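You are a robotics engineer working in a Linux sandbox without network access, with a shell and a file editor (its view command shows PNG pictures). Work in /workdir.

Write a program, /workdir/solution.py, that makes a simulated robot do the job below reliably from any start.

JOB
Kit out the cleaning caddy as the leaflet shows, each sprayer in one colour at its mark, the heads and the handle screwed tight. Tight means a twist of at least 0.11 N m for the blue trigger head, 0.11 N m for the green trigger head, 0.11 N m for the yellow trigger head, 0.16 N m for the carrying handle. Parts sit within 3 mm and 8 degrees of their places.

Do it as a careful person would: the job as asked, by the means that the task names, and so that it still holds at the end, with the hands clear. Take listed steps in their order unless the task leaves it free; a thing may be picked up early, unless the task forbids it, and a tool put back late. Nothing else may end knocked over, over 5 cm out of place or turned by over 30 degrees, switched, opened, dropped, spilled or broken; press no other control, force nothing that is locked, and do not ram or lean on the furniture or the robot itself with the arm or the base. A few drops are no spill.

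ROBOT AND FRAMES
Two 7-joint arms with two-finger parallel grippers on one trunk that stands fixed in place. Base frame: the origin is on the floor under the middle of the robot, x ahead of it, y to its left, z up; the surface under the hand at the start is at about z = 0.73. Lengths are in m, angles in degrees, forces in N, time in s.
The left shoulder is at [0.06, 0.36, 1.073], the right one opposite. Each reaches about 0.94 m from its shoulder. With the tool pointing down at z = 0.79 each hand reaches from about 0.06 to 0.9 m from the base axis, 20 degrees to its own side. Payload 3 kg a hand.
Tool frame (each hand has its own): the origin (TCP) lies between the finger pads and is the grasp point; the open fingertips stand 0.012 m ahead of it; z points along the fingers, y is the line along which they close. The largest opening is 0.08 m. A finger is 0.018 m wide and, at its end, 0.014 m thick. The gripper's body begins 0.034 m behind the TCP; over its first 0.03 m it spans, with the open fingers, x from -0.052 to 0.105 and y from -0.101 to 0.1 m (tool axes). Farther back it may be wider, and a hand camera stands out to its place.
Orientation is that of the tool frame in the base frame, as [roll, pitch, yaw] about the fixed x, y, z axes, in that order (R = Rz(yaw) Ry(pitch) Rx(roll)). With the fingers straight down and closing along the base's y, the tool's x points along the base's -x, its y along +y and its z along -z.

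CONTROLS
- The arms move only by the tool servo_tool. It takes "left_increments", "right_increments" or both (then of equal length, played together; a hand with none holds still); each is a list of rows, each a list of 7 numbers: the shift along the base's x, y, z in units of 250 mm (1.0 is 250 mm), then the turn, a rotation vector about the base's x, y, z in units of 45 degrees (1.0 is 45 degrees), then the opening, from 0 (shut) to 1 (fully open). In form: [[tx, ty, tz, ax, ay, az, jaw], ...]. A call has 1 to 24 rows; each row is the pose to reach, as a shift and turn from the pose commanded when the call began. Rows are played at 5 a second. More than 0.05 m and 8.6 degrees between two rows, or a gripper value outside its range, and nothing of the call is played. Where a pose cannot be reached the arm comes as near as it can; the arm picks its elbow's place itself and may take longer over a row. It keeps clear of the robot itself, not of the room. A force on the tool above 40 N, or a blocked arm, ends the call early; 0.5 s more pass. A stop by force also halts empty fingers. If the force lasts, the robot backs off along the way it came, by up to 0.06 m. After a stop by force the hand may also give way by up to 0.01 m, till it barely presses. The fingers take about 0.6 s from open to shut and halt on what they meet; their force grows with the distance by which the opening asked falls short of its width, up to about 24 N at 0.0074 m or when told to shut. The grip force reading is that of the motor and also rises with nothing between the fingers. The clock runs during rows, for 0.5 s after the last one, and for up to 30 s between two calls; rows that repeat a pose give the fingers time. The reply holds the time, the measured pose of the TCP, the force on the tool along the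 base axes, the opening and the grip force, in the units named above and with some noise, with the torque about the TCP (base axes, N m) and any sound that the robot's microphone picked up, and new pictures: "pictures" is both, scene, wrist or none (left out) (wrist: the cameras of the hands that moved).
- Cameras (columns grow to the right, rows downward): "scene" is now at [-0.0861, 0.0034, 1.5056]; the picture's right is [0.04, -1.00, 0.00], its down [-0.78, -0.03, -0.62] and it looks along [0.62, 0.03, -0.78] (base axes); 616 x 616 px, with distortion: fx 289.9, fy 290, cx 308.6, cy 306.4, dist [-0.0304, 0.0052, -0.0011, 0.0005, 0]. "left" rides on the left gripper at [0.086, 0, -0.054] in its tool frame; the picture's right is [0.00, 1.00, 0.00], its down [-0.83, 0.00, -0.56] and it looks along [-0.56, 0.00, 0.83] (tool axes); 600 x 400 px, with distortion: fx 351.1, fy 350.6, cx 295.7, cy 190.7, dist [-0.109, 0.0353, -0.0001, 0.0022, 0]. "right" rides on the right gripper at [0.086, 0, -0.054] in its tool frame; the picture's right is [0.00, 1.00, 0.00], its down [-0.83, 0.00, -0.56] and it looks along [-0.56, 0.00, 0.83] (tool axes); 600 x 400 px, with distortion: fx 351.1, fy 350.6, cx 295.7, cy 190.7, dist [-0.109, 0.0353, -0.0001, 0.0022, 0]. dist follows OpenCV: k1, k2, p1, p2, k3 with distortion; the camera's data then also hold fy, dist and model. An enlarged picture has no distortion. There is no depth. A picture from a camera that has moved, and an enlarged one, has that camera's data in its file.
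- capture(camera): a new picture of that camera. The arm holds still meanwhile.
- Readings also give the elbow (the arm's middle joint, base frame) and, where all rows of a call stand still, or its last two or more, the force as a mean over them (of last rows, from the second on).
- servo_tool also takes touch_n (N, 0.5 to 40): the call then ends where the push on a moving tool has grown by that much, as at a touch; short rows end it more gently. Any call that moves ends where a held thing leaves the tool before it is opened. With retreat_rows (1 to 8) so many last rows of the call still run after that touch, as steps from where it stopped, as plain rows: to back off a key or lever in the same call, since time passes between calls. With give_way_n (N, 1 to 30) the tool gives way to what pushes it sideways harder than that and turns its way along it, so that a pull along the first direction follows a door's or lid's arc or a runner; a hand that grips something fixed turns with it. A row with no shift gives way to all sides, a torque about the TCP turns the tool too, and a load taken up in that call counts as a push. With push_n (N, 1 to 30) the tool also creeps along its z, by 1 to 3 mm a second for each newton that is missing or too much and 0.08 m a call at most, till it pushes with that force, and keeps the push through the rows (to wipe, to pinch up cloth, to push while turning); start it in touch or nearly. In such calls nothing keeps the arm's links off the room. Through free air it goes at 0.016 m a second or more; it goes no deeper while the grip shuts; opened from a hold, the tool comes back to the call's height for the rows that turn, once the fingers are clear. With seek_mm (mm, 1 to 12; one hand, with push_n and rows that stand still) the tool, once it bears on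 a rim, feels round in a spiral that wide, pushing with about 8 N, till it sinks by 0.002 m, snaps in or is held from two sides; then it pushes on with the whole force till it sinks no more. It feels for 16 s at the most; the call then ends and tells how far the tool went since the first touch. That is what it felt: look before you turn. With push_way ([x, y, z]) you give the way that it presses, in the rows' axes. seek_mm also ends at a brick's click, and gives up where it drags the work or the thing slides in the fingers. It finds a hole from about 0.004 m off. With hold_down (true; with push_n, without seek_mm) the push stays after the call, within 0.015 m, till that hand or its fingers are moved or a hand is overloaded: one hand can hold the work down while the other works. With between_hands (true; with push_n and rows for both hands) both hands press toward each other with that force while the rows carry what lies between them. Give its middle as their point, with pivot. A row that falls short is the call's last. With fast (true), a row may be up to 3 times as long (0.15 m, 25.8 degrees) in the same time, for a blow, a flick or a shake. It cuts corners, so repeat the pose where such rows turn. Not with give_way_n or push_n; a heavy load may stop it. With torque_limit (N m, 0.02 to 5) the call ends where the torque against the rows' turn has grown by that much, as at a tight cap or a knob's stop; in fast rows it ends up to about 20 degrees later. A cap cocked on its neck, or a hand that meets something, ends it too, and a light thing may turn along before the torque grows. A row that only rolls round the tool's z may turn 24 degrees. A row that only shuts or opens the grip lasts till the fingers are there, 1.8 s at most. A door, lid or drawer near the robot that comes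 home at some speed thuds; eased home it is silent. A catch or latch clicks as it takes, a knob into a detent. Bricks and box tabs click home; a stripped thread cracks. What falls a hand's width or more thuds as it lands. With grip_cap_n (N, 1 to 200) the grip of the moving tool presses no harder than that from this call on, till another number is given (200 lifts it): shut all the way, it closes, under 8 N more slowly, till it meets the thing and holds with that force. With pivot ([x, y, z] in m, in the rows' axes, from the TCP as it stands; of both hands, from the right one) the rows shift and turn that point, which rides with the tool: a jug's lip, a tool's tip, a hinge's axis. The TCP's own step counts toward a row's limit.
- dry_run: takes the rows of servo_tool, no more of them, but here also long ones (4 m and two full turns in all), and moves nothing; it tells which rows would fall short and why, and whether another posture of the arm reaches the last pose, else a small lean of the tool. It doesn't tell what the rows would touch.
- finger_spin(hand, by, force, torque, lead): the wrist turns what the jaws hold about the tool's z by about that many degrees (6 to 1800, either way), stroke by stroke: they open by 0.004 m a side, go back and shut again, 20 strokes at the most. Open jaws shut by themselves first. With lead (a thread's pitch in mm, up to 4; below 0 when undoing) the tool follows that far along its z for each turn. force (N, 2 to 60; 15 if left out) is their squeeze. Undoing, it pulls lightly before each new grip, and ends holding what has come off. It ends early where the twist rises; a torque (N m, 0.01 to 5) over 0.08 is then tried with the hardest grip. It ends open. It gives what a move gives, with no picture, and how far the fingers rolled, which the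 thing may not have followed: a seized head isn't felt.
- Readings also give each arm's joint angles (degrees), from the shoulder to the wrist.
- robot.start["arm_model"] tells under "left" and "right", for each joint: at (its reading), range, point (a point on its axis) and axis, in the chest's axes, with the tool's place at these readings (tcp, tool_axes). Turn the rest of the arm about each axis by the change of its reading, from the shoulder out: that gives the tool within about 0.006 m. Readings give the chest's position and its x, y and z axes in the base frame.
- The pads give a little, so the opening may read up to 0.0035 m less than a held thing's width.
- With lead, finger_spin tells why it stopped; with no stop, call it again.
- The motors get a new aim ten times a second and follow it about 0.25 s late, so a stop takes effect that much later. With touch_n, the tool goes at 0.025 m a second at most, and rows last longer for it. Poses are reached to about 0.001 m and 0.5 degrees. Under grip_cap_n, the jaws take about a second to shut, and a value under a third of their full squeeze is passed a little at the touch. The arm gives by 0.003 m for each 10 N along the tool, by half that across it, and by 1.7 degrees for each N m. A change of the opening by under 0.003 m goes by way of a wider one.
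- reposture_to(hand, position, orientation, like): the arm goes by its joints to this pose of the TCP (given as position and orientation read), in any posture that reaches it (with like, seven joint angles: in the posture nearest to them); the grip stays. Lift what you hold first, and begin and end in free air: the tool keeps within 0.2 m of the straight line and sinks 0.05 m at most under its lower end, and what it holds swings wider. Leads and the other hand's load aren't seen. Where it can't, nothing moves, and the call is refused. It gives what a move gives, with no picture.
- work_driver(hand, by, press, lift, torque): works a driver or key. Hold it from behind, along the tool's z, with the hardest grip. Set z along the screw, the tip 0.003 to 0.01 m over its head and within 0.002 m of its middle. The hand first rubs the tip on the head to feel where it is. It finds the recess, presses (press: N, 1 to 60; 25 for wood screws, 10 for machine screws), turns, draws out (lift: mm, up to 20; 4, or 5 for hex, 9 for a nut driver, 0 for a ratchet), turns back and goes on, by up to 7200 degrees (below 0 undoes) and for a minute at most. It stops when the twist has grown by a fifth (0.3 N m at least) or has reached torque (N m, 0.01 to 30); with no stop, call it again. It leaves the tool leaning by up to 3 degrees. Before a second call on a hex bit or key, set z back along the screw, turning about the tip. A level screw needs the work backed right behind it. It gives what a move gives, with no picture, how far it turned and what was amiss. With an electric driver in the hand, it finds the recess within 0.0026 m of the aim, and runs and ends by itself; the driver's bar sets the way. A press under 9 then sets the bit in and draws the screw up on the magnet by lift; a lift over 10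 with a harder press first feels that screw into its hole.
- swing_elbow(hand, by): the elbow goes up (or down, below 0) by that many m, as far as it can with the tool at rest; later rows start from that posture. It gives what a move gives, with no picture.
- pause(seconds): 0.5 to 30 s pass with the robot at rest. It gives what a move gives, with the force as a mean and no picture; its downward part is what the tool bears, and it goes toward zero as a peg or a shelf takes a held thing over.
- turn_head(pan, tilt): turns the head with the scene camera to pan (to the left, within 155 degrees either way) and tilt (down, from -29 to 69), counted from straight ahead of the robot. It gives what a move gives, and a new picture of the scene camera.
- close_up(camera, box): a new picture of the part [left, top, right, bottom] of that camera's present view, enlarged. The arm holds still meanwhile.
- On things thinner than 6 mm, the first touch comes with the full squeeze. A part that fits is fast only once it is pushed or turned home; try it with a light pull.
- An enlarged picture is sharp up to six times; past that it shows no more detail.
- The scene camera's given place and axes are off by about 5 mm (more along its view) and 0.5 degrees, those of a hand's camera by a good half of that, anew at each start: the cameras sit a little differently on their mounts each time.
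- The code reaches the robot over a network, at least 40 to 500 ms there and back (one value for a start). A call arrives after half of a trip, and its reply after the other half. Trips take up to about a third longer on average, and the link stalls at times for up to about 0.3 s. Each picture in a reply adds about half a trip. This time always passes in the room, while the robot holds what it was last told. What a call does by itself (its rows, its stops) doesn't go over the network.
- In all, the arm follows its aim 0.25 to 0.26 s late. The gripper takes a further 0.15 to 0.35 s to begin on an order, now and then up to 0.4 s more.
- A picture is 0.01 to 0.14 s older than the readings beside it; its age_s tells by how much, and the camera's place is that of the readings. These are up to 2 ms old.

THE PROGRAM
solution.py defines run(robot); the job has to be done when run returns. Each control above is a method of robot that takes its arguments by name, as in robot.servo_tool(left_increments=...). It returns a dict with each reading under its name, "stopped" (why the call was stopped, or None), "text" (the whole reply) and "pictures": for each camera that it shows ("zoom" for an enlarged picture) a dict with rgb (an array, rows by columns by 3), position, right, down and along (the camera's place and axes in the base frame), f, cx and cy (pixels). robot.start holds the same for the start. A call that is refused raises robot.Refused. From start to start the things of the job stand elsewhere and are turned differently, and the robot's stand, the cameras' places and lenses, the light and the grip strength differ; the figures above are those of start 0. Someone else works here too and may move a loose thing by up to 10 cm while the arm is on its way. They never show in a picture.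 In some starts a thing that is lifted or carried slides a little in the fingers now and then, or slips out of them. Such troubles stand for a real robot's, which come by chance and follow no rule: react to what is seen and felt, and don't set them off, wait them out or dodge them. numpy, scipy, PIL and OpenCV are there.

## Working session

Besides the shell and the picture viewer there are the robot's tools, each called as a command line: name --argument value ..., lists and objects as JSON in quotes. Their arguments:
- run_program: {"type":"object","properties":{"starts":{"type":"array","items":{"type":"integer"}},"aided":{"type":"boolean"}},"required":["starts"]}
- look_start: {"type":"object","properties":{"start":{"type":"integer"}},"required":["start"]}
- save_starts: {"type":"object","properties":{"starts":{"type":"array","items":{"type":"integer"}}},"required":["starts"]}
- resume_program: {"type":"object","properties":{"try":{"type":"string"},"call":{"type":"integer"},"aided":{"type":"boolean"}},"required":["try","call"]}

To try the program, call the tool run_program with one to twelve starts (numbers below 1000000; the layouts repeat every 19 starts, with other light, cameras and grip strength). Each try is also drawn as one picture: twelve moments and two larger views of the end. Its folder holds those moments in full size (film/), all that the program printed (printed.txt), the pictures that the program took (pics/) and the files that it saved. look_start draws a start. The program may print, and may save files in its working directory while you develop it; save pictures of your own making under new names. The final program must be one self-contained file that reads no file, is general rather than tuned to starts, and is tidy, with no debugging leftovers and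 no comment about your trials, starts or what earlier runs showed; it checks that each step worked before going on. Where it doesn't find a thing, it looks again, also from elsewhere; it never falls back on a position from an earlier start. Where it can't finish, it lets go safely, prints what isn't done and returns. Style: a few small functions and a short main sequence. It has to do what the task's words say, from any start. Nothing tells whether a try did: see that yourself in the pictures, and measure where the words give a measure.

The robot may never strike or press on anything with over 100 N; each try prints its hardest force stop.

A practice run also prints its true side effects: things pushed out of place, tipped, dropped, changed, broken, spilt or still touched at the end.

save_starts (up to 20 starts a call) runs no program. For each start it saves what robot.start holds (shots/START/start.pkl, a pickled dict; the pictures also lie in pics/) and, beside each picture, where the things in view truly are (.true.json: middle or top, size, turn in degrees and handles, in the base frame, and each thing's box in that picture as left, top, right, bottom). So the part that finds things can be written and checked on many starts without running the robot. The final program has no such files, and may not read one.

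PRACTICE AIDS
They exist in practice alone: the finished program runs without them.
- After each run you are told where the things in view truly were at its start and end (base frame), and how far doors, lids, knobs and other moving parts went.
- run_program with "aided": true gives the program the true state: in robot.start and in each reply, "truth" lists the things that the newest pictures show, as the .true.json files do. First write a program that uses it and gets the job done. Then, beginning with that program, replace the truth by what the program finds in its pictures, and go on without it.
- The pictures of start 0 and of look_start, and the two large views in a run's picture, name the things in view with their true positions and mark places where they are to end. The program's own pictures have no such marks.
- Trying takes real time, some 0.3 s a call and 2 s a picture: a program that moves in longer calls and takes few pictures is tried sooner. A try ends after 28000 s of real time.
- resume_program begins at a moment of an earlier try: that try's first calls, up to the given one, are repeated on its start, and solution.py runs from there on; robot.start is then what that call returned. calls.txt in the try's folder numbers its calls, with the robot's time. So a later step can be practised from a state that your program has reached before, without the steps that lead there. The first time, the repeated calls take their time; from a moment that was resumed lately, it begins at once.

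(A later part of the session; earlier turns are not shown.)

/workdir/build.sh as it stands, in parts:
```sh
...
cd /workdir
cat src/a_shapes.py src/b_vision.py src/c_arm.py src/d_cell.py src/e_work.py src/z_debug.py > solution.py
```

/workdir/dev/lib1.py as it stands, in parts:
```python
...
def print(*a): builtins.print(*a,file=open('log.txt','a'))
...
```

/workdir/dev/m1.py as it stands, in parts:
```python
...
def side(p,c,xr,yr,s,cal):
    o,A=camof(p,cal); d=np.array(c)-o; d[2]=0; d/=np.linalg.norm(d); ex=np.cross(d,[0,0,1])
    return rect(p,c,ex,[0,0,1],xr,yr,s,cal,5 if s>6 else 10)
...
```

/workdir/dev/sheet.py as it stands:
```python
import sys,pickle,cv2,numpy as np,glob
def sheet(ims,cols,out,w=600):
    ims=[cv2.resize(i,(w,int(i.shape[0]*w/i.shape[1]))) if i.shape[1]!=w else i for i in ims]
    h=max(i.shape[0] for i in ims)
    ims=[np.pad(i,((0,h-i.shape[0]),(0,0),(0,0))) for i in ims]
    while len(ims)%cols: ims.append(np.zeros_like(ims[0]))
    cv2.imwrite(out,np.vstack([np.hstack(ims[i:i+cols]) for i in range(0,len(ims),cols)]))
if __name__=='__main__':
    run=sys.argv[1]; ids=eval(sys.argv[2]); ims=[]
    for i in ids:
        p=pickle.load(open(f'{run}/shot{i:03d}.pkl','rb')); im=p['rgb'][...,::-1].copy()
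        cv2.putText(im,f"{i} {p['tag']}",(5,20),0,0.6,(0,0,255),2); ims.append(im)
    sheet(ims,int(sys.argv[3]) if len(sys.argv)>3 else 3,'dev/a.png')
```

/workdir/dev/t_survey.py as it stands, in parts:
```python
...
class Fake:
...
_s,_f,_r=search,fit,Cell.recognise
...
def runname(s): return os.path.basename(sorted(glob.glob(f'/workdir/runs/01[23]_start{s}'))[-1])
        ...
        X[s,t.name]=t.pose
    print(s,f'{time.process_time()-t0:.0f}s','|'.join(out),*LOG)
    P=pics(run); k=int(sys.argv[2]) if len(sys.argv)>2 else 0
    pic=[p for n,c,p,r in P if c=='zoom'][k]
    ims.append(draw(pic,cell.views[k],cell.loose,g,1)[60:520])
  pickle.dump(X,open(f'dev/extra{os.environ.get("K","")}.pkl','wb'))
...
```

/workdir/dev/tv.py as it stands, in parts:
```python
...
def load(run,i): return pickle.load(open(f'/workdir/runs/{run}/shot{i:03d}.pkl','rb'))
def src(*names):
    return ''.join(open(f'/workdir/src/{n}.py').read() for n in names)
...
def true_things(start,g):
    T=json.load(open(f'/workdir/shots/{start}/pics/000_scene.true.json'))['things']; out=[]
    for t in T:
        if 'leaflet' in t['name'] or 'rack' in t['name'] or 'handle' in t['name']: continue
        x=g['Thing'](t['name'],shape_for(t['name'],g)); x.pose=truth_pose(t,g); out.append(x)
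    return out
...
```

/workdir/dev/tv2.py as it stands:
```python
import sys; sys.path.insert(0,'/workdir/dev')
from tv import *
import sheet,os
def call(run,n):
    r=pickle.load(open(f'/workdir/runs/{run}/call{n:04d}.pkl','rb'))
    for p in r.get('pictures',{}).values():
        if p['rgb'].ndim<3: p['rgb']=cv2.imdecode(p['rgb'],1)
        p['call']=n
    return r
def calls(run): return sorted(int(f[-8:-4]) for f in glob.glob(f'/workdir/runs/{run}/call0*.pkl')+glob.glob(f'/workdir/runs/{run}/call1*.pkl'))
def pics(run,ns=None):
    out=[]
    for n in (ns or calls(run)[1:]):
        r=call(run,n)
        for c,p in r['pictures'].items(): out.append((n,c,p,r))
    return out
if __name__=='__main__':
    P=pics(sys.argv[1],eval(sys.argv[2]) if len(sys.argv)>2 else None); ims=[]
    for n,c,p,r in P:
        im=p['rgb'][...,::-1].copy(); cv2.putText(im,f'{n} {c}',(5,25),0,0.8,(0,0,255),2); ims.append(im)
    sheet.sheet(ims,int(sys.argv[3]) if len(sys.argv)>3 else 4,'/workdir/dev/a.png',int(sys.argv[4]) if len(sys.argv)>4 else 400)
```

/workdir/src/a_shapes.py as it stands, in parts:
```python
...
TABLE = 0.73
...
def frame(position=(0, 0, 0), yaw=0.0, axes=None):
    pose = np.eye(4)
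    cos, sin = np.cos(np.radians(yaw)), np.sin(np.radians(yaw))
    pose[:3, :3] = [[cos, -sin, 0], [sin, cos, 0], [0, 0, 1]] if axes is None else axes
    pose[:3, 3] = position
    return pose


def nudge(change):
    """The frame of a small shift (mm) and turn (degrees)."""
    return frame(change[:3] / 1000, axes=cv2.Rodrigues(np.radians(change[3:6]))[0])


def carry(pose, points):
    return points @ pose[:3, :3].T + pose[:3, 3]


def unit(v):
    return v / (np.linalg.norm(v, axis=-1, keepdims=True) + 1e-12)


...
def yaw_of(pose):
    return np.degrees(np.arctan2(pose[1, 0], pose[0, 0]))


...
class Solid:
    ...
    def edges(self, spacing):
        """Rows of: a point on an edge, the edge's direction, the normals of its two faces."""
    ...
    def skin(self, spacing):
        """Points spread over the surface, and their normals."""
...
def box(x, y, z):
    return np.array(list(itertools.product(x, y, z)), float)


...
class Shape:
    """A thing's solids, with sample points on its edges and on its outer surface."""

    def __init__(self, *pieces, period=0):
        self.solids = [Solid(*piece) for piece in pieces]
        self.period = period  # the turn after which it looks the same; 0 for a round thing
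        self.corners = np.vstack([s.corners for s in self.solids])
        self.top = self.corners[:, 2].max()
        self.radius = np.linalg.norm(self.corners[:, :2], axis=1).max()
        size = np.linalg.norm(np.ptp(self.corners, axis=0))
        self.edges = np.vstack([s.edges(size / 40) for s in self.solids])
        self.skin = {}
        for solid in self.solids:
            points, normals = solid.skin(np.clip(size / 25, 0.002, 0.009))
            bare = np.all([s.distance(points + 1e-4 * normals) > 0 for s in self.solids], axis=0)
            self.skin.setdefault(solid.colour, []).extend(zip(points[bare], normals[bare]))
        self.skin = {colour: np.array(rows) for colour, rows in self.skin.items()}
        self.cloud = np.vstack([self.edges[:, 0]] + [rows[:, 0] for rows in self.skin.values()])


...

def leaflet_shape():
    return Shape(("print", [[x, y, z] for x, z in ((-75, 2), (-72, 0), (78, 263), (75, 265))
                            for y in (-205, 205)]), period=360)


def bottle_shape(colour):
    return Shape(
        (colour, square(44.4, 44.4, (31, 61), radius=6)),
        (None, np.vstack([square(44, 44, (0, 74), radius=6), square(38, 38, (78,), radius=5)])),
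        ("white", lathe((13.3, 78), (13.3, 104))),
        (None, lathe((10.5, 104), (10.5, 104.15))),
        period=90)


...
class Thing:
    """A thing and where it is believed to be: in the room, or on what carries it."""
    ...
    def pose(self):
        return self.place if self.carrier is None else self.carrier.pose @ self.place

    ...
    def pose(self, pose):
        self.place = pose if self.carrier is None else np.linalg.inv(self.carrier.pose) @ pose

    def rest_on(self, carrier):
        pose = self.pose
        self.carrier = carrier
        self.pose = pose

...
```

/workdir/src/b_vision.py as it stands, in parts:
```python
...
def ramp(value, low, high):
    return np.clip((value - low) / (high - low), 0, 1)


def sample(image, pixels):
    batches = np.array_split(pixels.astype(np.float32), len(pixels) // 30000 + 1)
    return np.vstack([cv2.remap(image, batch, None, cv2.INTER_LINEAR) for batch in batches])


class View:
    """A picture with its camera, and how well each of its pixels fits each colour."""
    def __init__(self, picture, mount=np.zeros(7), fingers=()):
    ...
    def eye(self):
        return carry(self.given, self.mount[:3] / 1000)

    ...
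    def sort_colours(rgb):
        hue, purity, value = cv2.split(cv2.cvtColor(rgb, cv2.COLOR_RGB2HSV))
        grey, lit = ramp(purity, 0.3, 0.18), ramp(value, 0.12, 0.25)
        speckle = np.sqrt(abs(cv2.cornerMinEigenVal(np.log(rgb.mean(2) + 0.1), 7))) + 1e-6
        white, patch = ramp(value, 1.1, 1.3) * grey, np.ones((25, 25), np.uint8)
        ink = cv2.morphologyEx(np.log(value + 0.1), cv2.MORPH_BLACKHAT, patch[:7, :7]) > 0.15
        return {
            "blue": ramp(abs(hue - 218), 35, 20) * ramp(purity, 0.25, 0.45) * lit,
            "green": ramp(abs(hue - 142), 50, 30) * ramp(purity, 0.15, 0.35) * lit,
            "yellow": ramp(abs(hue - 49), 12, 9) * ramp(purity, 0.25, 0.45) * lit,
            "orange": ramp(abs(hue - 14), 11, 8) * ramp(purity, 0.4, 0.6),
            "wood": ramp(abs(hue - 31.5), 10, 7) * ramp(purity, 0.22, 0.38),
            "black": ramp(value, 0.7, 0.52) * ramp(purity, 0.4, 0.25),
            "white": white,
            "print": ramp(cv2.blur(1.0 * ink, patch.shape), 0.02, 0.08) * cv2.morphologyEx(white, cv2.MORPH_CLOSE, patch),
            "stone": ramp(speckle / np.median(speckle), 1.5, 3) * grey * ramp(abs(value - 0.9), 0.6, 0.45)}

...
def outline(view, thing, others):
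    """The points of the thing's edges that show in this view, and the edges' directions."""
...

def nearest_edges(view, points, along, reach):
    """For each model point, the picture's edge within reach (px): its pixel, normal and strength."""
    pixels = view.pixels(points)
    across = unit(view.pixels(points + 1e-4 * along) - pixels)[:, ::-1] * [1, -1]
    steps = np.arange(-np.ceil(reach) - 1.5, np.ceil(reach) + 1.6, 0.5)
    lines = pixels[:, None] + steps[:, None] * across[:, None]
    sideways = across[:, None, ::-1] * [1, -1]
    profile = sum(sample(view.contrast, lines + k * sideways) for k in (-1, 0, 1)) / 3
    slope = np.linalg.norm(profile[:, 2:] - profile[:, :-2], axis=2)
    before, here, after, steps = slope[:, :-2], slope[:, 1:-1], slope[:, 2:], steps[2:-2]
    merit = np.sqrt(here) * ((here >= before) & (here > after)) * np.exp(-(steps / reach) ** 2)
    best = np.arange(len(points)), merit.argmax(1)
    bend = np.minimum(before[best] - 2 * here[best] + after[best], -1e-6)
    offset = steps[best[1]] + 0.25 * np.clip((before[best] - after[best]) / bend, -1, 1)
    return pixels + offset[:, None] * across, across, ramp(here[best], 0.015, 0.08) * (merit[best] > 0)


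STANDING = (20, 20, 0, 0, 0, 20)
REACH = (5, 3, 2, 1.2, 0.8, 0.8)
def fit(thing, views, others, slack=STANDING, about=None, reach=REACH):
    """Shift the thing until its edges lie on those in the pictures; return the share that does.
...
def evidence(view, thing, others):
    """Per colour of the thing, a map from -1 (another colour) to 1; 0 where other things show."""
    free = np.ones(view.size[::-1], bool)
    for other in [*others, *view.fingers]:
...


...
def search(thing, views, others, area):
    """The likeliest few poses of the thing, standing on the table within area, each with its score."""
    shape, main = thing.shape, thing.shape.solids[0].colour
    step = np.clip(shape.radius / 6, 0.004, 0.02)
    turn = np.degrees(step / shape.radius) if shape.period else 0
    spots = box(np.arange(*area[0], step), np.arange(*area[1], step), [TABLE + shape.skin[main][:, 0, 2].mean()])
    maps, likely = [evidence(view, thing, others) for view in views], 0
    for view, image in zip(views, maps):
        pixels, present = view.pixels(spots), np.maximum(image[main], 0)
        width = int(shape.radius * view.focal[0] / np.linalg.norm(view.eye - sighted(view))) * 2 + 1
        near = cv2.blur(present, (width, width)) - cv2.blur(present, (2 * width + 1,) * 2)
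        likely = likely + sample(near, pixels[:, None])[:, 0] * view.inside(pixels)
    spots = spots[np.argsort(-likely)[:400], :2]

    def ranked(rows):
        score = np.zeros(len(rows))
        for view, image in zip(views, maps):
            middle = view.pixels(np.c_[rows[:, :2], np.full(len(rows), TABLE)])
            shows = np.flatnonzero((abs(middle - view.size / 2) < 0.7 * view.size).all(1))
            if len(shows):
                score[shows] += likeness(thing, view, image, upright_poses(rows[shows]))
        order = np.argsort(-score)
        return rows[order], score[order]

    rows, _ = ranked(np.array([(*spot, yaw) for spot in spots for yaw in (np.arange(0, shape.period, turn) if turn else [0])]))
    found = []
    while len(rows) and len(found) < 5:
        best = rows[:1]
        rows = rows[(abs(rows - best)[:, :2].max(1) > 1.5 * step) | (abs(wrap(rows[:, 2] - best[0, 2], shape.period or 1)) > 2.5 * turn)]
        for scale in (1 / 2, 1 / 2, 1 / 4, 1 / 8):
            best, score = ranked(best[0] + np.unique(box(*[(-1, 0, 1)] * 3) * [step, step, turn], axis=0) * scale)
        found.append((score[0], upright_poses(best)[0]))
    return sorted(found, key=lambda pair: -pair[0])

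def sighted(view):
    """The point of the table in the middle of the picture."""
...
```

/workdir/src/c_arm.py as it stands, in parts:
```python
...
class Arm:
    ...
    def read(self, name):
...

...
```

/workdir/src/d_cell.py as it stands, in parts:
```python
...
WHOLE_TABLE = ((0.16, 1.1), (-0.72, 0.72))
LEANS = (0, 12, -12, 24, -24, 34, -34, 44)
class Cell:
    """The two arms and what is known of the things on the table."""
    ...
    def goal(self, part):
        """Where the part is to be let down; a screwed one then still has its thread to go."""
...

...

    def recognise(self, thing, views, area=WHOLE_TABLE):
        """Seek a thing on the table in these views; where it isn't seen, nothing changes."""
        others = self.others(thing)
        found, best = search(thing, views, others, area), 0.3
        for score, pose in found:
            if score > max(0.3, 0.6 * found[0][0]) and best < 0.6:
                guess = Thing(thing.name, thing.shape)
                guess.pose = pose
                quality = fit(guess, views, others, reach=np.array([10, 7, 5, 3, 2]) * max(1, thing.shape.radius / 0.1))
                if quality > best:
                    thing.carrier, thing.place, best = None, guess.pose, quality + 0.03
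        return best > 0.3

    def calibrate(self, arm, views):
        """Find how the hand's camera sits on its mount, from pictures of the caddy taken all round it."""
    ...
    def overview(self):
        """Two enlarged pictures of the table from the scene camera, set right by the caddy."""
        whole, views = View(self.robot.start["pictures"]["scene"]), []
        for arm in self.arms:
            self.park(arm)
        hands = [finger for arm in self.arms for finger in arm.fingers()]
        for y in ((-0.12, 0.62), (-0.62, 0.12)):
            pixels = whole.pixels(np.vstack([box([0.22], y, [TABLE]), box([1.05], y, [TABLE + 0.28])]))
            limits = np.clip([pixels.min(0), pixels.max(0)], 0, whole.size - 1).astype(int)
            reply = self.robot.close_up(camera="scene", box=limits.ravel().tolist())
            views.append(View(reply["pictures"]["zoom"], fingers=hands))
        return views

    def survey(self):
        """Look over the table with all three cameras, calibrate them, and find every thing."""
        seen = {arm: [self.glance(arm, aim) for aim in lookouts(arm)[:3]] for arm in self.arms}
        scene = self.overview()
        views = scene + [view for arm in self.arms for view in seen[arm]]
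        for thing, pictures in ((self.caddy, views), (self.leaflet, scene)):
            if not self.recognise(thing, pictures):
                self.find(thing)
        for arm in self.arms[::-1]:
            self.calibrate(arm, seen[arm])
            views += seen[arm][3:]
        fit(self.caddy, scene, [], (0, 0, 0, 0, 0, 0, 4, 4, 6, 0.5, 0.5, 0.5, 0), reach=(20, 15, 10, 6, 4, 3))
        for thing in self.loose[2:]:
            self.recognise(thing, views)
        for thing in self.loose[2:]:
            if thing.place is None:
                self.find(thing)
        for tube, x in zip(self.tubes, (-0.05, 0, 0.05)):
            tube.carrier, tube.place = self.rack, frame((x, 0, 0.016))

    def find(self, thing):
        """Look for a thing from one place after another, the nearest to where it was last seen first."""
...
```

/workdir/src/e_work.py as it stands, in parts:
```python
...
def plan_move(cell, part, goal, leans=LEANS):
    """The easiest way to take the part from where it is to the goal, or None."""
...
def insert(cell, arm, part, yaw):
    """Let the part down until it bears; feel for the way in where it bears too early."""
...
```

View /workdir/dev/a.png

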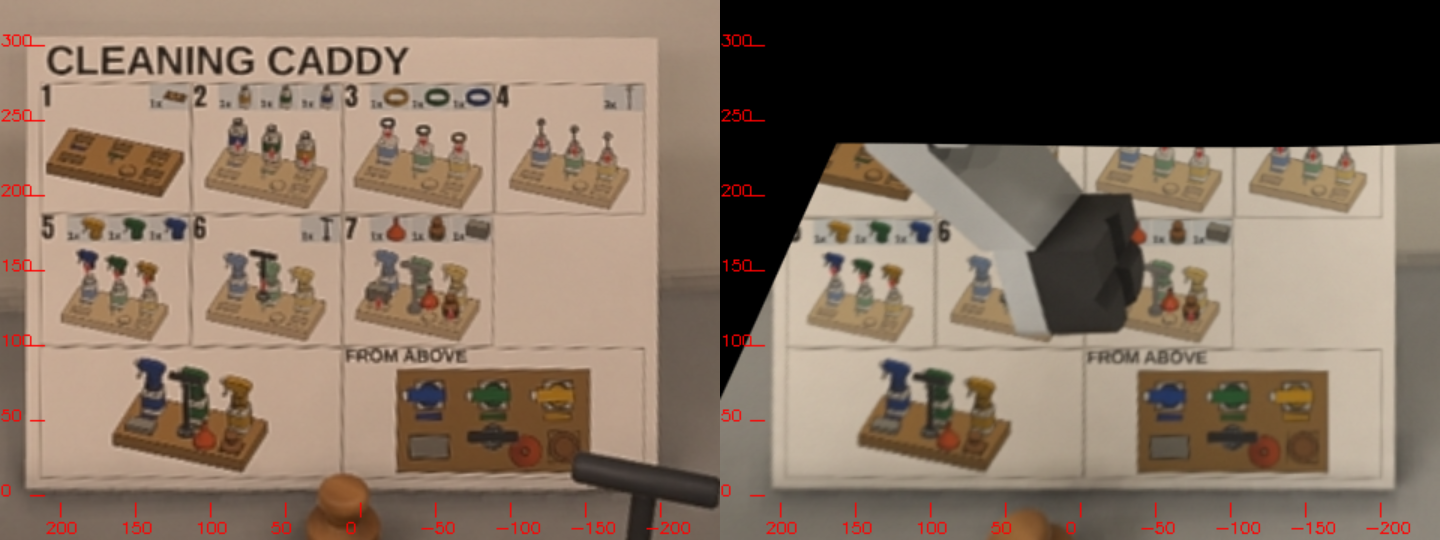

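```bash
cd /workdir && python - <<'E'
s=open('src/a_shapes.py').read()
a=s.index('def leaflet_shape'); b=s.index('def bottle_shape')
s=s[:a]+'''def leaflet_shape():
    def sheet(corners, *depths):
        return [[0.495 * up + 0.869 * d - 75, y, 0.869 * up - 0.495 * d + 2] for y, up in corners for d in depths]

    return Shape(("print", sheet(itertools.product((-209, 209), (3, 305)), 0, 3)),
                 ("wood", sheet(itertools.product((-164, -38), (15, 83)), -0.5, 0)),
                 ("wood", sheet([(185, 245), (105, 232), (112, 200), (196, 218)], -0.5, 0)),
                 period=360)


'''+s[b:]
open('src/a_shapes.py','w').write(s)
s=open('src/b_vision.py').read()
a=s.index('def nearest_edges'); b=s.index('STANDING =')
s=s[:a]+'''def edge_profiles(view, points, along, steps):
    """The model points' pixels, the normals of their edges, and the contrast at steps along these."""
    pixels = view.pixels(points)
    across = unit(view.pixels(points + 1e-4 * along) - pixels)[:, ::-1] * [1, -1]
    lines = pixels[:, None] + np.r_[steps[0] - 0.5, steps, steps[-1] + 0.5][:, None] * across[:, None]
    sideways = across[:, None, ::-1] * [1, -1]
    profile = sum(sample(view.contrast, lines + k * sideways) for k in (-1, 0, 1)) / 3
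    return pixels, across, np.linalg.norm(profile[:, 2:] - profile[:, :-2], axis=2)


def nearest_edges(view, points, along, reach):
    """For each model point, the picture's edge within reach (px): its pixel, normal and strength."""
    steps = np.arange(-np.ceil(reach) - 1, np.ceil(reach) + 1.1, 0.5)
    pixels, across, slope = edge_profiles(view, points, along, steps)
    before, here, after, steps = slope[:, :-2], slope[:, 1:-1], slope[:, 2:], steps[1:-1]
    merit = np.sqrt(here) * ((here >= before) & (here > after)) * np.exp(-(steps / reach) ** 2)
    best = np.arange(len(points)), merit.argmax(1)
    bend = np.minimum(before[best] - 2 * here[best] + after[best], -1e-6)
    offset = steps[best[1]] + 0.25 * np.clip((before[best] - after[best]) / bend, -1, 1)
    return pixels + offset[:, None] * across, across, ramp(here[best], 0.015, 0.08) * (merit[best] > 0)


def snap(thing, views, others, limits, about=None):
    """Of many shifts within limits (mm, degrees), make the one that lays the most edges on edges."""
    about = thing.pose if about is None else about
    tries = np.random.default_rng(0).uniform(-1, 1, (6000, 6)) * limits
    score, steps = np.zeros(len(tries)), np.arange(-50, 50.1, 0.5)
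    for view in views:
        points, along = outline(view, thing, others)
        if len(points) > 8:
            points, along = points[::len(points) // 150 + 1], along[::len(points) // 150 + 1]
            pixels, across, slope = edge_profiles(view, points, along, steps)
            strength = cv2.GaussianBlur(ramp(slope, 0.015, 0.1), (9, 1), 2)
            slopes = [((view.pixels(carry(about @ nudge(way) @ np.linalg.inv(about), points)) - pixels) * across).sum(1)
                      for way in np.eye(6)]
            index = np.clip(2 * (tries @ slopes - steps[0]) + 0.5, 0, len(steps) - 1).astype(int)
            score += strength[np.arange(len(points)), index].sum(1)
    if score.any():
        thing.pose = about @ nudge(tries[score.argmax()]) @ np.linalg.inv(about) @ thing.pose


'''+s[b:]
s=s.replace('''cv2.morphologyEx(white, cv2.MORPH_CLOSE, patch),''','''cv2.morphologyEx(white, cv2.MORPH_CLOSE, patch),''')
s=s.replace('''            "print": ramp(cv2.blur(1.0 * ink, patch.shape), 0.02, 0.08) * cv2.morphologyEx(white, cv2.MORPH_CLOSE, patch),''',
'''            "print": closed(ramp(cv2.blur(1.0 * ink, (25, 25)), 0.02, 0.08) * closed(white, 25), 61),''')
s=s.replace('''        white, patch = ramp(value, 1.1, 1.3) * grey, np.ones((25, 25), np.uint8)
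        ink = cv2.morphologyEx(np.log(value + 0.1), cv2.MORPH_BLACKHAT, patch[:7, :7]) > 0.15
''','''        white, ink = ramp(value, 1.1, 1.3) * grey, closed(value, 7) > 1.16 * value + 0.02
''')
s=s.replace('''def sample(image''','''def closed(image, size):
    return cv2.morphologyEx(image, cv2.MORPH_CLOSE, np.ones((size, size), np.uint8))


def sample(image''')
open('src/b_vision.py','w').write(s)
s=open('src/d_cell.py').read()
s=s.replace('''                quality = fit(guess, views, others, reach=np.array([10, 7, 5, 3, 2]) * max(1, thing.shape.radius / 0.1))
''','''                wide = min(max(8, 300 * thing.shape.radius), 35)
                snap(guess, views, others, (wide, wide, 0, 0, 0, 14))
                quality = fit(guess, views, others, reach=(6, 5, 3, 2))
''')
a=s.index('        for thing, pictures in ((self.caddy'); b=s.index('        for thing in self.loose[2:]:')
s=s[:a]+'''        if not self.recognise(self.caddy, views):
            self.find(self.caddy)
        self.align(scene)
        if not self.recognise(self.leaflet, scene):
            self.find(self.leaflet)
        for arm in self.arms[::-1]:
            self.calibrate(arm, seen[arm])
            views += seen[arm][3:]
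        self.align(scene)
        fit(self.leaflet, views, [self.caddy], reach=(8, 6, 4, 3))
'''+s[b:]
s=s.replace('''    def survey(self):''','''    def align(self, scene):
        """Find how the scene camera sits on its mount, from where it shows the caddy."""
        fit(self.caddy, scene, [], (0, 0, 0, 0, 0, 0, 4, 4, 6, 0.5, 0.5, 0.5, 0), reach=(20, 15, 10, 6, 4, 3))

    def survey(self):''').replace("from the scene camera, set right by the caddy.","from the scene camera.")
open('src/d_cell.py','w').write(s)
E
cat > dev/both.sh <<'E'
export OMP_NUM_THREADS=1 OPENBLAS_NUM_THREADS=1; (K=1 python dev/t_survey.py "range(7)" $1 > dev/o1.txt 2>&1 & K=2 python dev/t_survey.py "range(7,14)" $1 > dev/o2.txt 2>&1; wait); cat dev/o1.txt dev/o2.txt | sed -E 's/\|([bgy][hr]|fun|bru|pum) [^|]* [012]\b//g; s/\|t [012]\b//g'; python -c "
import cv2,numpy as np
cv2.imwrite('dev/a.png',np.vstack([cv2.imread('dev/a1.png'),cv2.imread('dev/a2.png')]))"
E
sed -i 's/ims.append(draw(pic,cell.views\[k\],cell.loose,g,1)\[60:520\])/ims.append(draw(pic,cell.views[k],cell.loose,g,3)[100:1400])/' dev/t_survey.py; bash dev/both.sh 0
```

```text
0 22s lea .7/.87|cad 4.2/.54 0|rac 2.7/.75|han 3.6/.81|bb 2.2/.55 1|gb 1.3/.60 0|yb 2.6/.55 0
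1 20s lea .6/.47|cad 3.9/.50 0|rac 2.6/.78|han 3.3/.67|bb 3.3/.51 2|gb .6/.64 1|yb 1.9/.54 1!!!6d
2 16s lea .7/.86|cad 4.2/.60 0|rac 3.8/.81|han 2.7/.80|bb 2.2/.59 1|gb 3.8/.58 2|yb 3.0/.63 0
3 18s lea .6/.83|cad 2.5/.43 1|rac 3.2/.82|han 3.2/.77|bb 3.9/.55 2|gb .8/.60 1|yb 1.7/.53 1
4 17s lea .8/.91|cad 2.7/.32 0|rac 2.5/.84|han 6.2/.78|bb 2.7/.57 1|gb 1.0/.58 3|yb 1.3/.53 0!!!6d
5 17s lea .6/.91|cad 4.2/.62 1|rac 2.7/.78|han 3.2/.78|bb .9/.57 1|gb .6/.65 1|yb 2.6/.57 1
6 19s lea .8/.37|cad 3.4/.48 1|rac 1.7/.71|han 3.3/.82|bb 1.8/.65 1|gb 1.6/.50 1|yb 3.6/.57 1
7 19s lea .8/.88|cad 4.1/.65 0|rac 2.9/.75|han 4.3/.81|bb .7/.51 2|gb 1.2/.58 0|yb 2.4/.46 1!!!8d
8 18s lea .7/.42|cad 3.1/.45 0|rac 3.2/.76|han 4.8/.80|bb .8/.72 4!!!1d|gb 1.2/.55 1|yb 1.2/.60 1
9 19s lea 1.0/.83|cad 3.4/.51 0|rac 2.5/.79|han 2.8/.84|bb 1.9/.48 2|gb .8/.54 0|yb 4.8/.59 1
10 17s lea .6/.35|cad 3.8/.42 1|rac 1.8/.77|bb 1.1/.54 2|gb 1.1/.64 6!!!13d|yb 2.4/.53 4|t 3|t 3 MISSING handle
11 17s lea .8/.89|cad 3.1/.42 1|rac 3.3/.80|han 2.4/.76|bb 1.6/.57 1|gb 1.0/.57 1|yb 1.8/.65 1
12 18s lea .8/.39|cad 3.7/.50 1|rac 3.0/.82|han 4.1/.86|bb 1.5/.57 1|gb .9/.58 1|yb 1.1/.63 3!!!-6d
13 20s lea .8/.90|cad 3.3/.55 0|rac 3.8/.82|han 4.2/.83|bb 3.5/.66 1|gb 2.0/.59 1|yb 5.9/.57 1
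```

```bash
cd /workdir && cat > dev/t1.py <<'E'
import sys; sys.path.insert(0,'dev')
from t_survey import *
import t_survey as ts
ims=[]
for s in (1,6,8,10,12):
    run=runname(s); cell=Cell(Fake(run)); cell.caddy.pose=true_things(s,g)[0].pose
    P=[p for n,c,p,r in pics(run) if c=='zoom']; V=[View(p) for p in P]; cell.align(V)
    F=ts._s(cell.leaflet,V,[cell.caddy],WHOLE_TABLE)
    print(s,[(round(a,2),b[:2,3],round(yaw_of(b))) for a,b in F])
    cell.leaflet.pose=F[0][1]
    for p,v in zip(P,V):
        im=p['rgb'][...,::-1].copy()//2
        im[...,2]+=(v.colours['wood']*127).astype(np.uint8); im[...,1]+=(v.colours['print']*127).astype(np.uint8)
        for so in cell.leaflet.shape.solids: cv2.polylines(im,[cv2.convexHull(v.pixels(carry(cell.leaflet.pose,so.corners)).astype(np.int32))],True,(255,255,255),2)
        ims.append(im[:330])
sheet.sheet(ims,4,'dev/a.png',360)
E
python dev/t1.py
```

```text
1 [(np.float64(0.74), array([0.81, 0.11]), -2), (np.float64(0.68), array([0.92, 0.14]), 133), (np.float64(0.61), array([0.74, 0.11]), 151), (np.float64(0.59), array([0.69, 0.14]), 170), (np.float64(0.56), array([0.73, 0.09]), 138)]
6 [(np.float64(0.8), array([0.62, 0.1 ]), -83), (np.float64(0.77), array([0.63, 0.12]), -71), (np.float64(0.69), array([0.65, 0.1 ]), -84), (np.float64(0.68), array([0.7 , 0.12]), -73), (np.float64(0.56), array([0.6 , 0.02]), 66)]
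8 [(np.float64(0.74), array([0.81, 0.12]), 146), (np.float64(0.74), array([0.84, 0.08]), 130), (np.float64(0.62), array([0.81, 0.05]), -154), (np.float64(0.59), array([0.82, 0.06]), -158), (np.float64(0.55), array([0.91, 0.18]), 135)]
10 [(np.float64(0.63), array([0.8 , 0.08]), -81), (np.float64(0.62), array([ 0.88, -0.01]), 138), (np.float64(0.62), array([0.86, 0.05]), 148), (np.float64(0.61), array([0.86, 0.03]), 153), (np.float64(0.58), array([0.83, 0.1 ]), -67)]
12 [(np.float64(0.76), array([0.82, 0.06]), 75), (np.float64(0.66), array([0.88, 0.09]), 34), (np.float64(0.66), array([0.81, 0.08]), 149), (np.float64(0.64), array([0.83, 0.05]), 138), (np.float64(0.61), array([0.83, 0.14]), 144)]
```

View /workdir/dev/a.png

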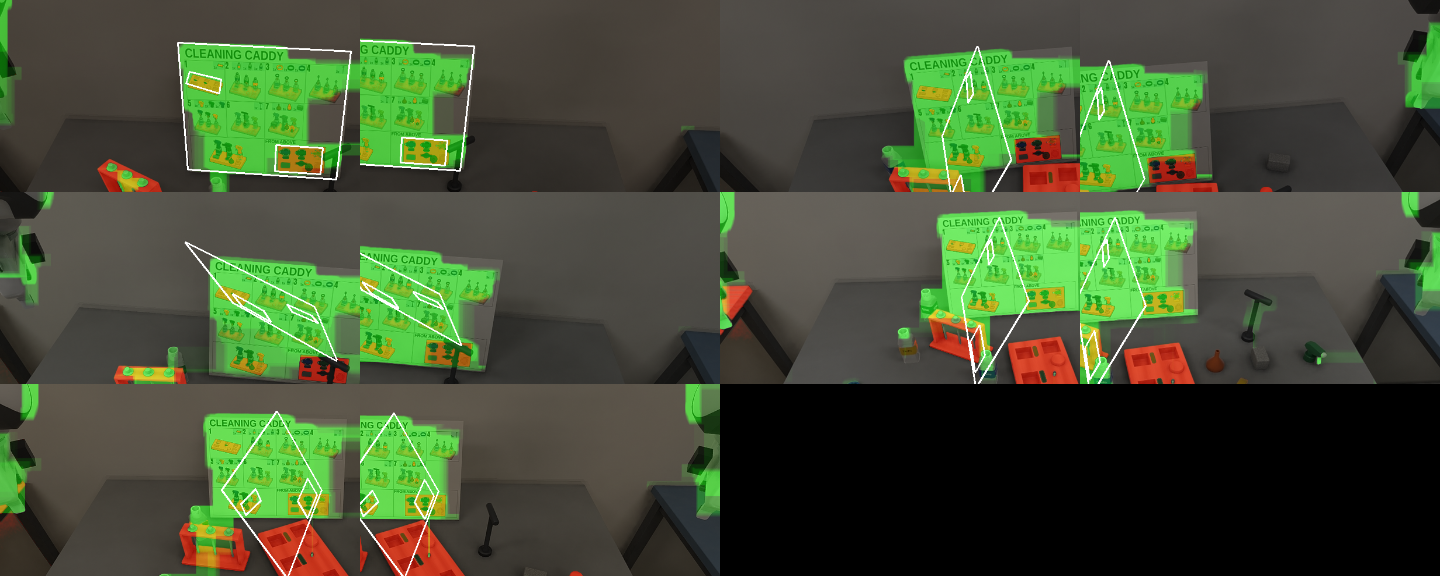

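```bash
cd /workdir && python - <<'E'
s=open('src/a_shapes.py').read()
s=s.replace('''    def __init__(self, *pieces, period=0):''','''    def __init__(self, *pieces, period=0, yaws=None):''')
s=s.replace('''0 for a round thing
''','''0 for a round thing
        self.yaws = yaws or (0, period)
''')
s=s.replace('''(196, 218)], -0.5, 0)),
                 period=360)''','''(196, 218)], -0.5, 0)),
                 period=360, yaws=(-40, 40))''')
open('src/a_shapes.py','w').write(s)
s=open('src/b_vision.py').read()
s=s.replace('''    rows, _ = ranked(np.array([(*spot, yaw) for spot in spots for yaw in (np.arange(0, shape.period, turn) if turn else [0])]))
''','''    yaws = np.arange(*shape.yaws, turn) if turn else [0]
    rows, _ = ranked(np.array([(*spot, yaw) for spot in spots for yaw in yaws]))
''')
open('src/b_vision.py','w').write(s)
s=open('src/d_cell.py').read()
s=s.replace('''def recognise(self, thing, views, area=WHOLE_TABLE):''','''def recognise(self, thing, views, area=WHOLE_TABLE, reach=(6, 5, 3, 2)):''')
s=s.replace('''others, reach=(6, 5, 3, 2))
                if''','''others, reach=reach)
                if''')
s=s.replace('''        if not self.recognise(self.caddy, views):''','''        if not self.recognise(self.caddy, views, reach=(10, 7, 5)):''')
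s=s.replace('''        if not self.recognise(self.leaflet, scene):''','''        if not self.recognise(self.leaflet, scene, reach=(10, 7, 5)):''')
s=s.replace('''        fit(self.caddy, scene, [], (0, 0, 0, 0, 0, 0, 4, 4, 6, 0.5, 0.5, 0.5, 0), reach=(20, 15, 10, 6, 4, 3))
''','''        seen = self.caddy.copy()
        snap(seen, scene, [], (30, 30, 0, 0, 0, 2))
        shift = 1000 * (self.caddy.pose - seen.pose)[:3, 3] @ scene[0].given[:3, :3]
        for view in scene:
            view.mount = view.mount + np.r_[shift / 2, np.degrees([-shift[1], shift[0]]) / 2000, 0, 0]
        fit(self.caddy, scene, [], (0, 0, 0, 0, 0, 0, 4, 4, 6, 0.4, 0.4, 0.5, 0), reach=(10, 8, 6, 4, 3))
''')
s=s.replace('''                guess = Thing(thing.name, thing.shape)
                guess.pose = pose
''','''                guess = thing.copy(pose)
''')
open('src/d_cell.py','w').write(s)
s=open('src/a_shapes.py').read()
s=s.replace('''    def rest_on(self, carrier):''','''    def copy(self, pose=None):
        twin = Thing(self.name, self.shape)
        twin.place = self.pose if pose is None else pose
        return twin

    def rest_on(self, carrier):''')
open('src/a_shapes.py','w').write(s)
E
sed -i "s/print(s,f'{time.process_time()-t0:.0f}s',/print(s,f'{time.process_time()-t0:.0f}s',cell.views[0].mount[:6].round(1),/" dev/t_survey.py; bash dev/both.sh 0
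```

```text
0 21s [ 5.8 -1.5  0.7 -0.1  0.3  0.1] lea .7/.89|cad 4.2/.81 0|rac 2.7/.75|han 3.6/.81|bb 2.2/.55 1|gb 1.3/.60 1|yb 2.6/.55 0
1 20s [  0.    1.5 -15.6  -0.3   0.1   0.3] lea .7/.94|cad 3.9/.75 0|rac 2.6/.77|han 3.1/.66|bb 3.3/.51 2|gb .6/.63 1|yb 1.9/.53 1!!!6d
2 18s [ 1.7 -3.3 -4.8 -0.1  0.1 -0.1] lea .6/.95|cad 4.2/.87 0|rac 3.8/.81|han 2.7/.80|bb 2.2/.60 1|gb 3.8/.58 2|yb 3.0/.63 0
3 20s [ 0.9  2.8 -8.3 -0.4  0.1 -0.3] lea .5/.93|cad 2.5/.70 1|rac 3.2/.82|han 3.2/.77|bb 3.9/.55 2|gb .8/.60 1|yb 1.6/.54 1
4 18s [ 0.1 -1.1 -1.2 -0.3  0.2  0.5] lea .7/.95|cad 2.7/.49 0|rac 2.5/.82|han 6.2/.78|bb 2.7/.57 1|gb 1.0/.57 3|yb 1.3/.52 0!!!6d
5 16s [ 2.6 -2.9 -6.8  0.2  0.1  0. ] lea .7/.96|cad 4.2/.86 1|rac 2.7/.79|han 3.2/.79|bb .9/.58 1|gb .6/.58 1|yb 2.6/.57 1
6 17s [-0.3  2.7  6.  -0.6  0.2  0.6] lea .4/.88|cad 3.4/.80 1|rac 2.9/.72|han 3.3/.82|bb 1.8/.58 1|gb 1.6/.46 0|yb 4.4/.53 0
7 18s [ 1.1 -2.4 -1.  -0.1  0.1  0. ] lea .8/.93|cad 4.1/.91 0|rac 2.9/.74|han 4.3/.81|bb .7/.50 2|gb 1.2/.58 0|yb 2.4/.45 1!!!8d
8 17s [-0.6  1.2 -7.4 -0.  -0.  -0.5] lea .5/.93|cad 3.1/.78 0|rac 3.2/.79|han 3.8/.66|bb .8/.71 4!!!1d|gb 1.2/.55 1|yb 1.2/.59 1
9 20s [-0.3  3.3 -7.6 -0.2 -0.  -0.2] lea .9/.92|cad 3.4/.78 0|rac 2.5/.79|han 2.8/.83|bb 1.9/.48 2|gb .9/.55 1|yb 4.8/.59 1
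10 21s [-1.8 -1.7 -2.2 -0.4  0.  -0.1] lea .5/.86|cad 3.8/.63 1|rac 3.6/.73|bb 3.3/.55 2|gb 1.0/.63 6!!!13d|yb 2.4/.54 4|t 3|t 3 MISSING handle
11 16s [-2.5 -5.4 -0.8  0.  -0.1  0.1] lea .7/.96|cad 3.1/.71 1|rac 3.3/.79|han 2.4/.76|bb 1.6/.57 1|gb .9/.56 1|yb 1.8/.66 1
12 18s [-3.6 -3.   2.4 -0.3  0.3 -0.1] lea .6/.91|cad 3.7/.77 1|rac 4.0/.79|han 4.1/.87|bb 1.5/.57 1|gb .8/.57 1|yb 1.3/.53 3!!!8d
13 20s [ 2.8 -4.  -0.7 -0.2  0.3  0.3] lea .7/.93|cad 3.3/.74 0|rac 3.8/.82|han 4.2/.83|bb 3.5/.65 1|gb 2.0/.60 1|yb 5.9/.57 1
```

```bash
cd /workdir && cat > dev/t1.py <<'E'
import sys; sys.path.insert(0,'dev')
from t_survey import *
import t_survey as ts
for s in (10,1,8):
    run=runname(s); cell=Cell(Fake(run)); cell.survey(); h=cell.steps[4][0]
    F=ts._s(h,cell.views,cell.loose[:3],WHOLE_TABLE)
    print(s,h.place is not None and (h.pose[:2,3],yaw_of(h.pose)),[(round(float(a),2),b[:2,3],round(yaw_of(b))) for a,b in F])
    F=ts._s(h,cell.views,cell.loose[:3],((0.6,0.95),(-0.45,-0.02)))
    print(s,[(round(float(a),2),b[:2,3],round(yaw_of(b))) for a,b in F])
E
python dev/t1.py
```

```text
10 False [(0.94, array([ 0.19, -0.31]), 159), (0.92, array([ 0.19, -0.31]), 129), (0.84, array([ 0.19, -0.31]), 116), (0.71, array([ 0.19, -0.32]), 165), (0.52, array([0.19, 0.31]), 45)]
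10 [(1.76, array([ 0.8 , -0.35]), 31), (1.46, array([ 0.79, -0.34]), 173), (1.42, array([ 0.79, -0.34]), 23), (1.27, array([ 0.79, -0.34]), 141), (1.11, array([ 0.79, -0.34]), 119)]
1 (array([ 0.67, -0.08]), np.float64(168.7009636312095)) [(3.15, array([ 0.67, -0.08]), -175), (2.52, array([ 0.67, -0.07]), 132), (1.46, array([ 0.18, -0.05]), 75), (1.01, array([ 0.18, -0.05]), 50), (0.88, array([ 0.18, -0.07]), 67)]
1 [(3.88, array([ 0.67, -0.08]), 130), (3.71, array([ 0.67, -0.08]), 166), (3.61, array([ 0.67, -0.08]), 105), (3.23, array([ 0.67, -0.08]), 79), (3.22, array([ 0.67, -0.08]), 37)]
8 (array([ 0.59, -0.07]), np.float64(168.60744810347336)) [(3.76, array([ 0.59, -0.07]), -177), (3.63, array([ 0.59, -0.07]), 152), (3.48, array([ 0.59, -0.06]), 173), (3.45, array([ 0.59, -0.06]), 142), (3.44, array([ 0.59, -0.06]), 125)]
8 [(3.9, array([ 0.59, -0.07]), 68), (3.51, array([ 0.59, -0.07]), 118), (3.47, array([ 0.59, -0.07]), 37), (3.46, array([ 0.59, -0.07]), 0), (3.4, array([ 0.59, -0.07]), 91)]
```

```bash
cd /workdir && python - <<'E'
s=open('src/b_vision.py').read()
a=s.index('    spots = box(np.arange(*area[0]'); b=s.index('    def ranked(rows)')
s=s[:a]+'''    heights = TABLE + np.percentile(shape.skin[main][:, 0, 2], (10, 50, 90))
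    spots = box(np.arange(*area[0], step), np.arange(*area[1], step), heights).reshape(-1, 3, 3)
    maps, likely = [evidence(view, thing, others) for view in views], 0
    for view, image in zip(views, maps):
        pixels, present = view.pixels(spots), np.maximum(image[main], 0)
        width = int(0.6 * shape.radius * view.focal[0] / np.linalg.norm(view.eye - sighted(view))) * 2 + 1
        near = cv2.blur(present, (width, width)) - cv2.blur(present, (3 * width,) * 2)
        likely = likely + np.minimum(sample(near, pixels), 0.25).sum(1)
    spots = spots[np.argsort(-likely)[:400], 0, :2]

'''+s[b:]
open('src/b_vision.py','w').write(s)
s=open('src/d_cell.py').read()
s=s.replace("and best < 0.6:","and best < 0.75:")
open('src/d_cell.py','w').write(s)
E
sed -i "s/cell.views\[0\].mount\[:6\].round(1),//" dev/t_survey.py; bash dev/both.sh 1
```

```text
0 23s lea .7/.89|cad 4.2/.81 0|rac 2.7/.75|han 3.6/.81|bb 2.2/.55 1|gb 1.3/.60 1|yb 2.6/.55 0
1 25s lea .7/.94|cad 3.9/.75 0|rac 2.6/.77|han 3.9/.75|bb 3.3/.51 2|gb .6/.64 1|yb 1.9/.53 1!!!6d
2 23s lea .6/.95|cad 4.2/.87 0|rac 3.8/.81|han 2.7/.80|bb 2.2/.60 1|gb 3.8/.59 2|yb 3.0/.63 0
3 22s lea .5/.93|cad 2.5/.70 1|rac 3.2/.82|han 3.2/.77|bb 3.9/.55 2|gb .8/.60 1|yb 1.6/.54 1
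4 23s lea .7/.95|cad 2.7/.49 0|rac 2.5/.82|han 6.2/.78|bb 2.7/.57 1|gb 1.0/.57 3|yb 1.3/.52 0!!!6d
5 21s lea .7/.96|cad 4.2/.86 1|rac 2.7/.79|han 3.2/.79|bb .9/.58 1|gb .6/.62 1|yb 2.6/.57 1
6 22s lea .4/.88|cad 3.4/.80 1|rac 2.9/.73|han 3.3/.82|bb 1.8/.59 1|gb 1.5/.45 0|yb 4.4/.53 0
7 20s lea .8/.93|cad 4.1/.91 0|rac 2.9/.74|han 4.3/.81|bb .7/.50 2|gb 1.2/.58 0|yb 2.4/.45 1!!!8d
8 20s lea .5/.93|cad 3.1/.78 0|rac 3.2/.79|han 3.9/.80|bb .8/.71 4!!!1d|gb 1.2/.55 1|yb 1.2/.59 1
9 25s lea .9/.92|cad 3.4/.78 0|rac 2.5/.79|han 2.8/.83|bb 1.9/.48 2|gb .9/.55 1|yb 4.8/.59 1
10 24s lea .5/.86|cad 3.8/.63 1|rac 3.6/.73|han 1.8/.67|bb 3.3/.55 2|gb 1.0/.63 6!!!13d|yb 2.4/.54 4|t 3|t 3
11 22s lea .7/.96|cad 3.1/.71 1|rac 3.3/.79|han 2.4/.76|bb 1.6/.57 1|gb .9/.56 1|yb 1.8/.66 1
12 22s lea .6/.91|cad 3.7/.77 1|rac 4.0/.79|han 4.1/.87|bb 1.5/.57 1|gb .8/.58 1|yb 1.3/.53 3!!!8d
13 24s lea .7/.93|cad 3.3/.74 0|rac 3.8/.82|han 4.2/.83|bb 3.5/.65 1|gb 2.0/.60 1|yb 5.9/.57 1
```

```bash
cd /workdir && cat > dev/t_plan.py <<'E'
import sys; sys.path.insert(0,'dev')
from tv2 import *
exec(src('a_shapes','b_vision','c_arm','d_cell','e_work')); g=globals()
def note(*a): pass
X={}
for f in glob.glob('dev/extra?.pkl'): X.update(pickle.load(open(f,'rb')))
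class Fake:
    def __init__(s,st): s.start=st
def make(s):
    cell=Cell(Fake(pickle.load(open(f'shots/{s}/start.pkl','rb'))))
    for t in cell.loose: t.pose=X[s,t.name]
    for tube,x in zip(cell.tubes,(-0.05,0,0.05)): tube.carrier,tube.place=cell.rack,frame((x,0,0.016))
    return cell
def short(t): return (t.name[:1]+t.name.split()[-1][:1] if " " in t.name else t.name[:3]) if 'tube' not in t.name else 't'
if __name__=='__main__':
  for s in eval(sys.argv[1]):
    cell=make(s); out=[]; t0=time.process_time()
    for step in cell.steps:
        for p in step:
            pl=plan_move(cell,p,cell.goal(p),(0,) if p.thread else LEANS)
            out.append(short(p)+(':NONE' if pl is None else f':{pl.arm.side[0]}{pl.cost:.0f}'+(f'/{pl.lean}' if pl.lean else '')))
            p.carrier=None; p.place=frame(carry(p.base.pose,p.seat),yaw_of(cell.caddy.pose)); p.rest_on(p.base)
    print(s,f'{time.process_time()-t0:.0f}s',' '.join(out),flush=True)
E
export OMP_NUM_THREADS=1 OPENBLAS_NUM_THREADS=1; (python dev/t_plan.py "range(7)" > dev/o1.txt 2>&1 & python dev/t_plan.py "range(7,14)" > dev/o2.txt 2>&1; wait); cat dev/o1.txt dev/o2.txt
```

```text
0 73s bb:l0 gb:r0 yb:r1 br:r1 gr:l4/12 yr:r3/12 t:l0 t:l0 t:l0 bh:l3 gh:r3 yh:NONE han:r0 bru:r5 pum:r8/34 fun:NONE
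1 39s bb:l2/12 gb:l2/12 yb:l2/12 br:l5/24 gr:r3 yr:r4 t:l2 t:l1 t:l1 bh:l1 gh:NONE yh:l2 han:r0 bru:r2/-12 pum:l11/44 fun:NONE
2 34s bb:r0 gb:l0 yb:r1 br:l6/24 gr:l5/24 yr:l3/12 t:l0 t:l1 t:l0 bh:NONE gh:NONE yh:NONE han:r1 bru:l2 pum:NONE fun:NONE
3 38s bb:l0 gb:l0 yb:l1/12 br:l5/24 gr:l3/12 yr:r3 t:l0 t:l0 t:l0 bh:l2 gh:NONE yh:NONE han:r0 bru:l2/-12 pum:r6/34 fun:NONE
4 32s bb:l0 gb:l0 yb:l1/12 br:l3/12 gr:l1 yr:r3 t:l0 t:l0 t:l0 bh:NONE gh:l4 yh:l3 han:l0 bru:r3 pum:l9/34 fun:NONE
5 37s bb:l2/12 gb:l1/12 yb:r1/12 br:r2 gr:l2 yr:l6/34 t:l1 t:l1 t:l0 bh:NONE gh:NONE yh:l1 han:r1 bru:r5/24 pum:l10/34 fun:NONE
6 28s bb:l0 gb:r0 yb:r0 br:l3/12 gr:r1 yr:l4/24 t:l0 t:l0 t:l0 bh:NONE gh:NONE yh:l3 han:r1 bru:r2/-12 pum:NONE fun:NONE
7 33s bb:l5/34 gb:l1 yb:r1 br:l4/12 gr:r1 yr:l4/24 t:l1 t:l1 t:l0 bh:NONE gh:NONE yh:l3 han:l0 bru:r2/-12 pum:NONE fun:NONE
8 68s bb:l1/12 gb:l0 yb:l1/12 br:l4/24 gr:l9/-24 yr:l5/24 t:l1 t:l0 t:l0 bh:NONE gh:NONE yh:NONE han:r0 bru:r7/34 pum:r7/34 fun:NONE
9 66s bb:r1 gb:l2/12 yb:r0 br:l4/12 gr:r2 yr:l4/12 t:l1 t:l1 t:l1 bh:l2 gh:NONE yh:NONE han:r1 bru:r6 pum:r7/34 fun:NONE
10 34s bb:l0 gb:l3/-24 yb:l0 br:l2 gr:r1 yr:r1 t:l0 t:l0 t:l0 bh:NONE gh:r0 yh:r2 han:r0 bru:r2/-12 pum:r6/-34 fun:NONE
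11 45s bb:l0 gb:r0 yb:l0 br:l4/24 gr:r2 yr:r3/12 t:l0 t:r1 t:l1 bh:NONE gh:NONE yh:l2 han:r1 bru:r2/-12 pum:r6/-34 fun:NONE
12 43s bb:r1 gb:l1/12 yb:l0 br:r2 gr:l3/12 yr:l4/24 t:l0 t:l0 t:l0 bh:l3 gh:NONE yh:l0 han:r0 bru:r9 pum:r6/34 fun:NONE
13 54s bb:r1/12 gb:r0 yb:l0 br:r5/12 gr:l3/12 yr:r3/12 t:l0 t:l0 t:l0 bh:NONE gh:NONE yh:NONE han:r1 bru:r9/-34 pum:NONE fun:NONE
```

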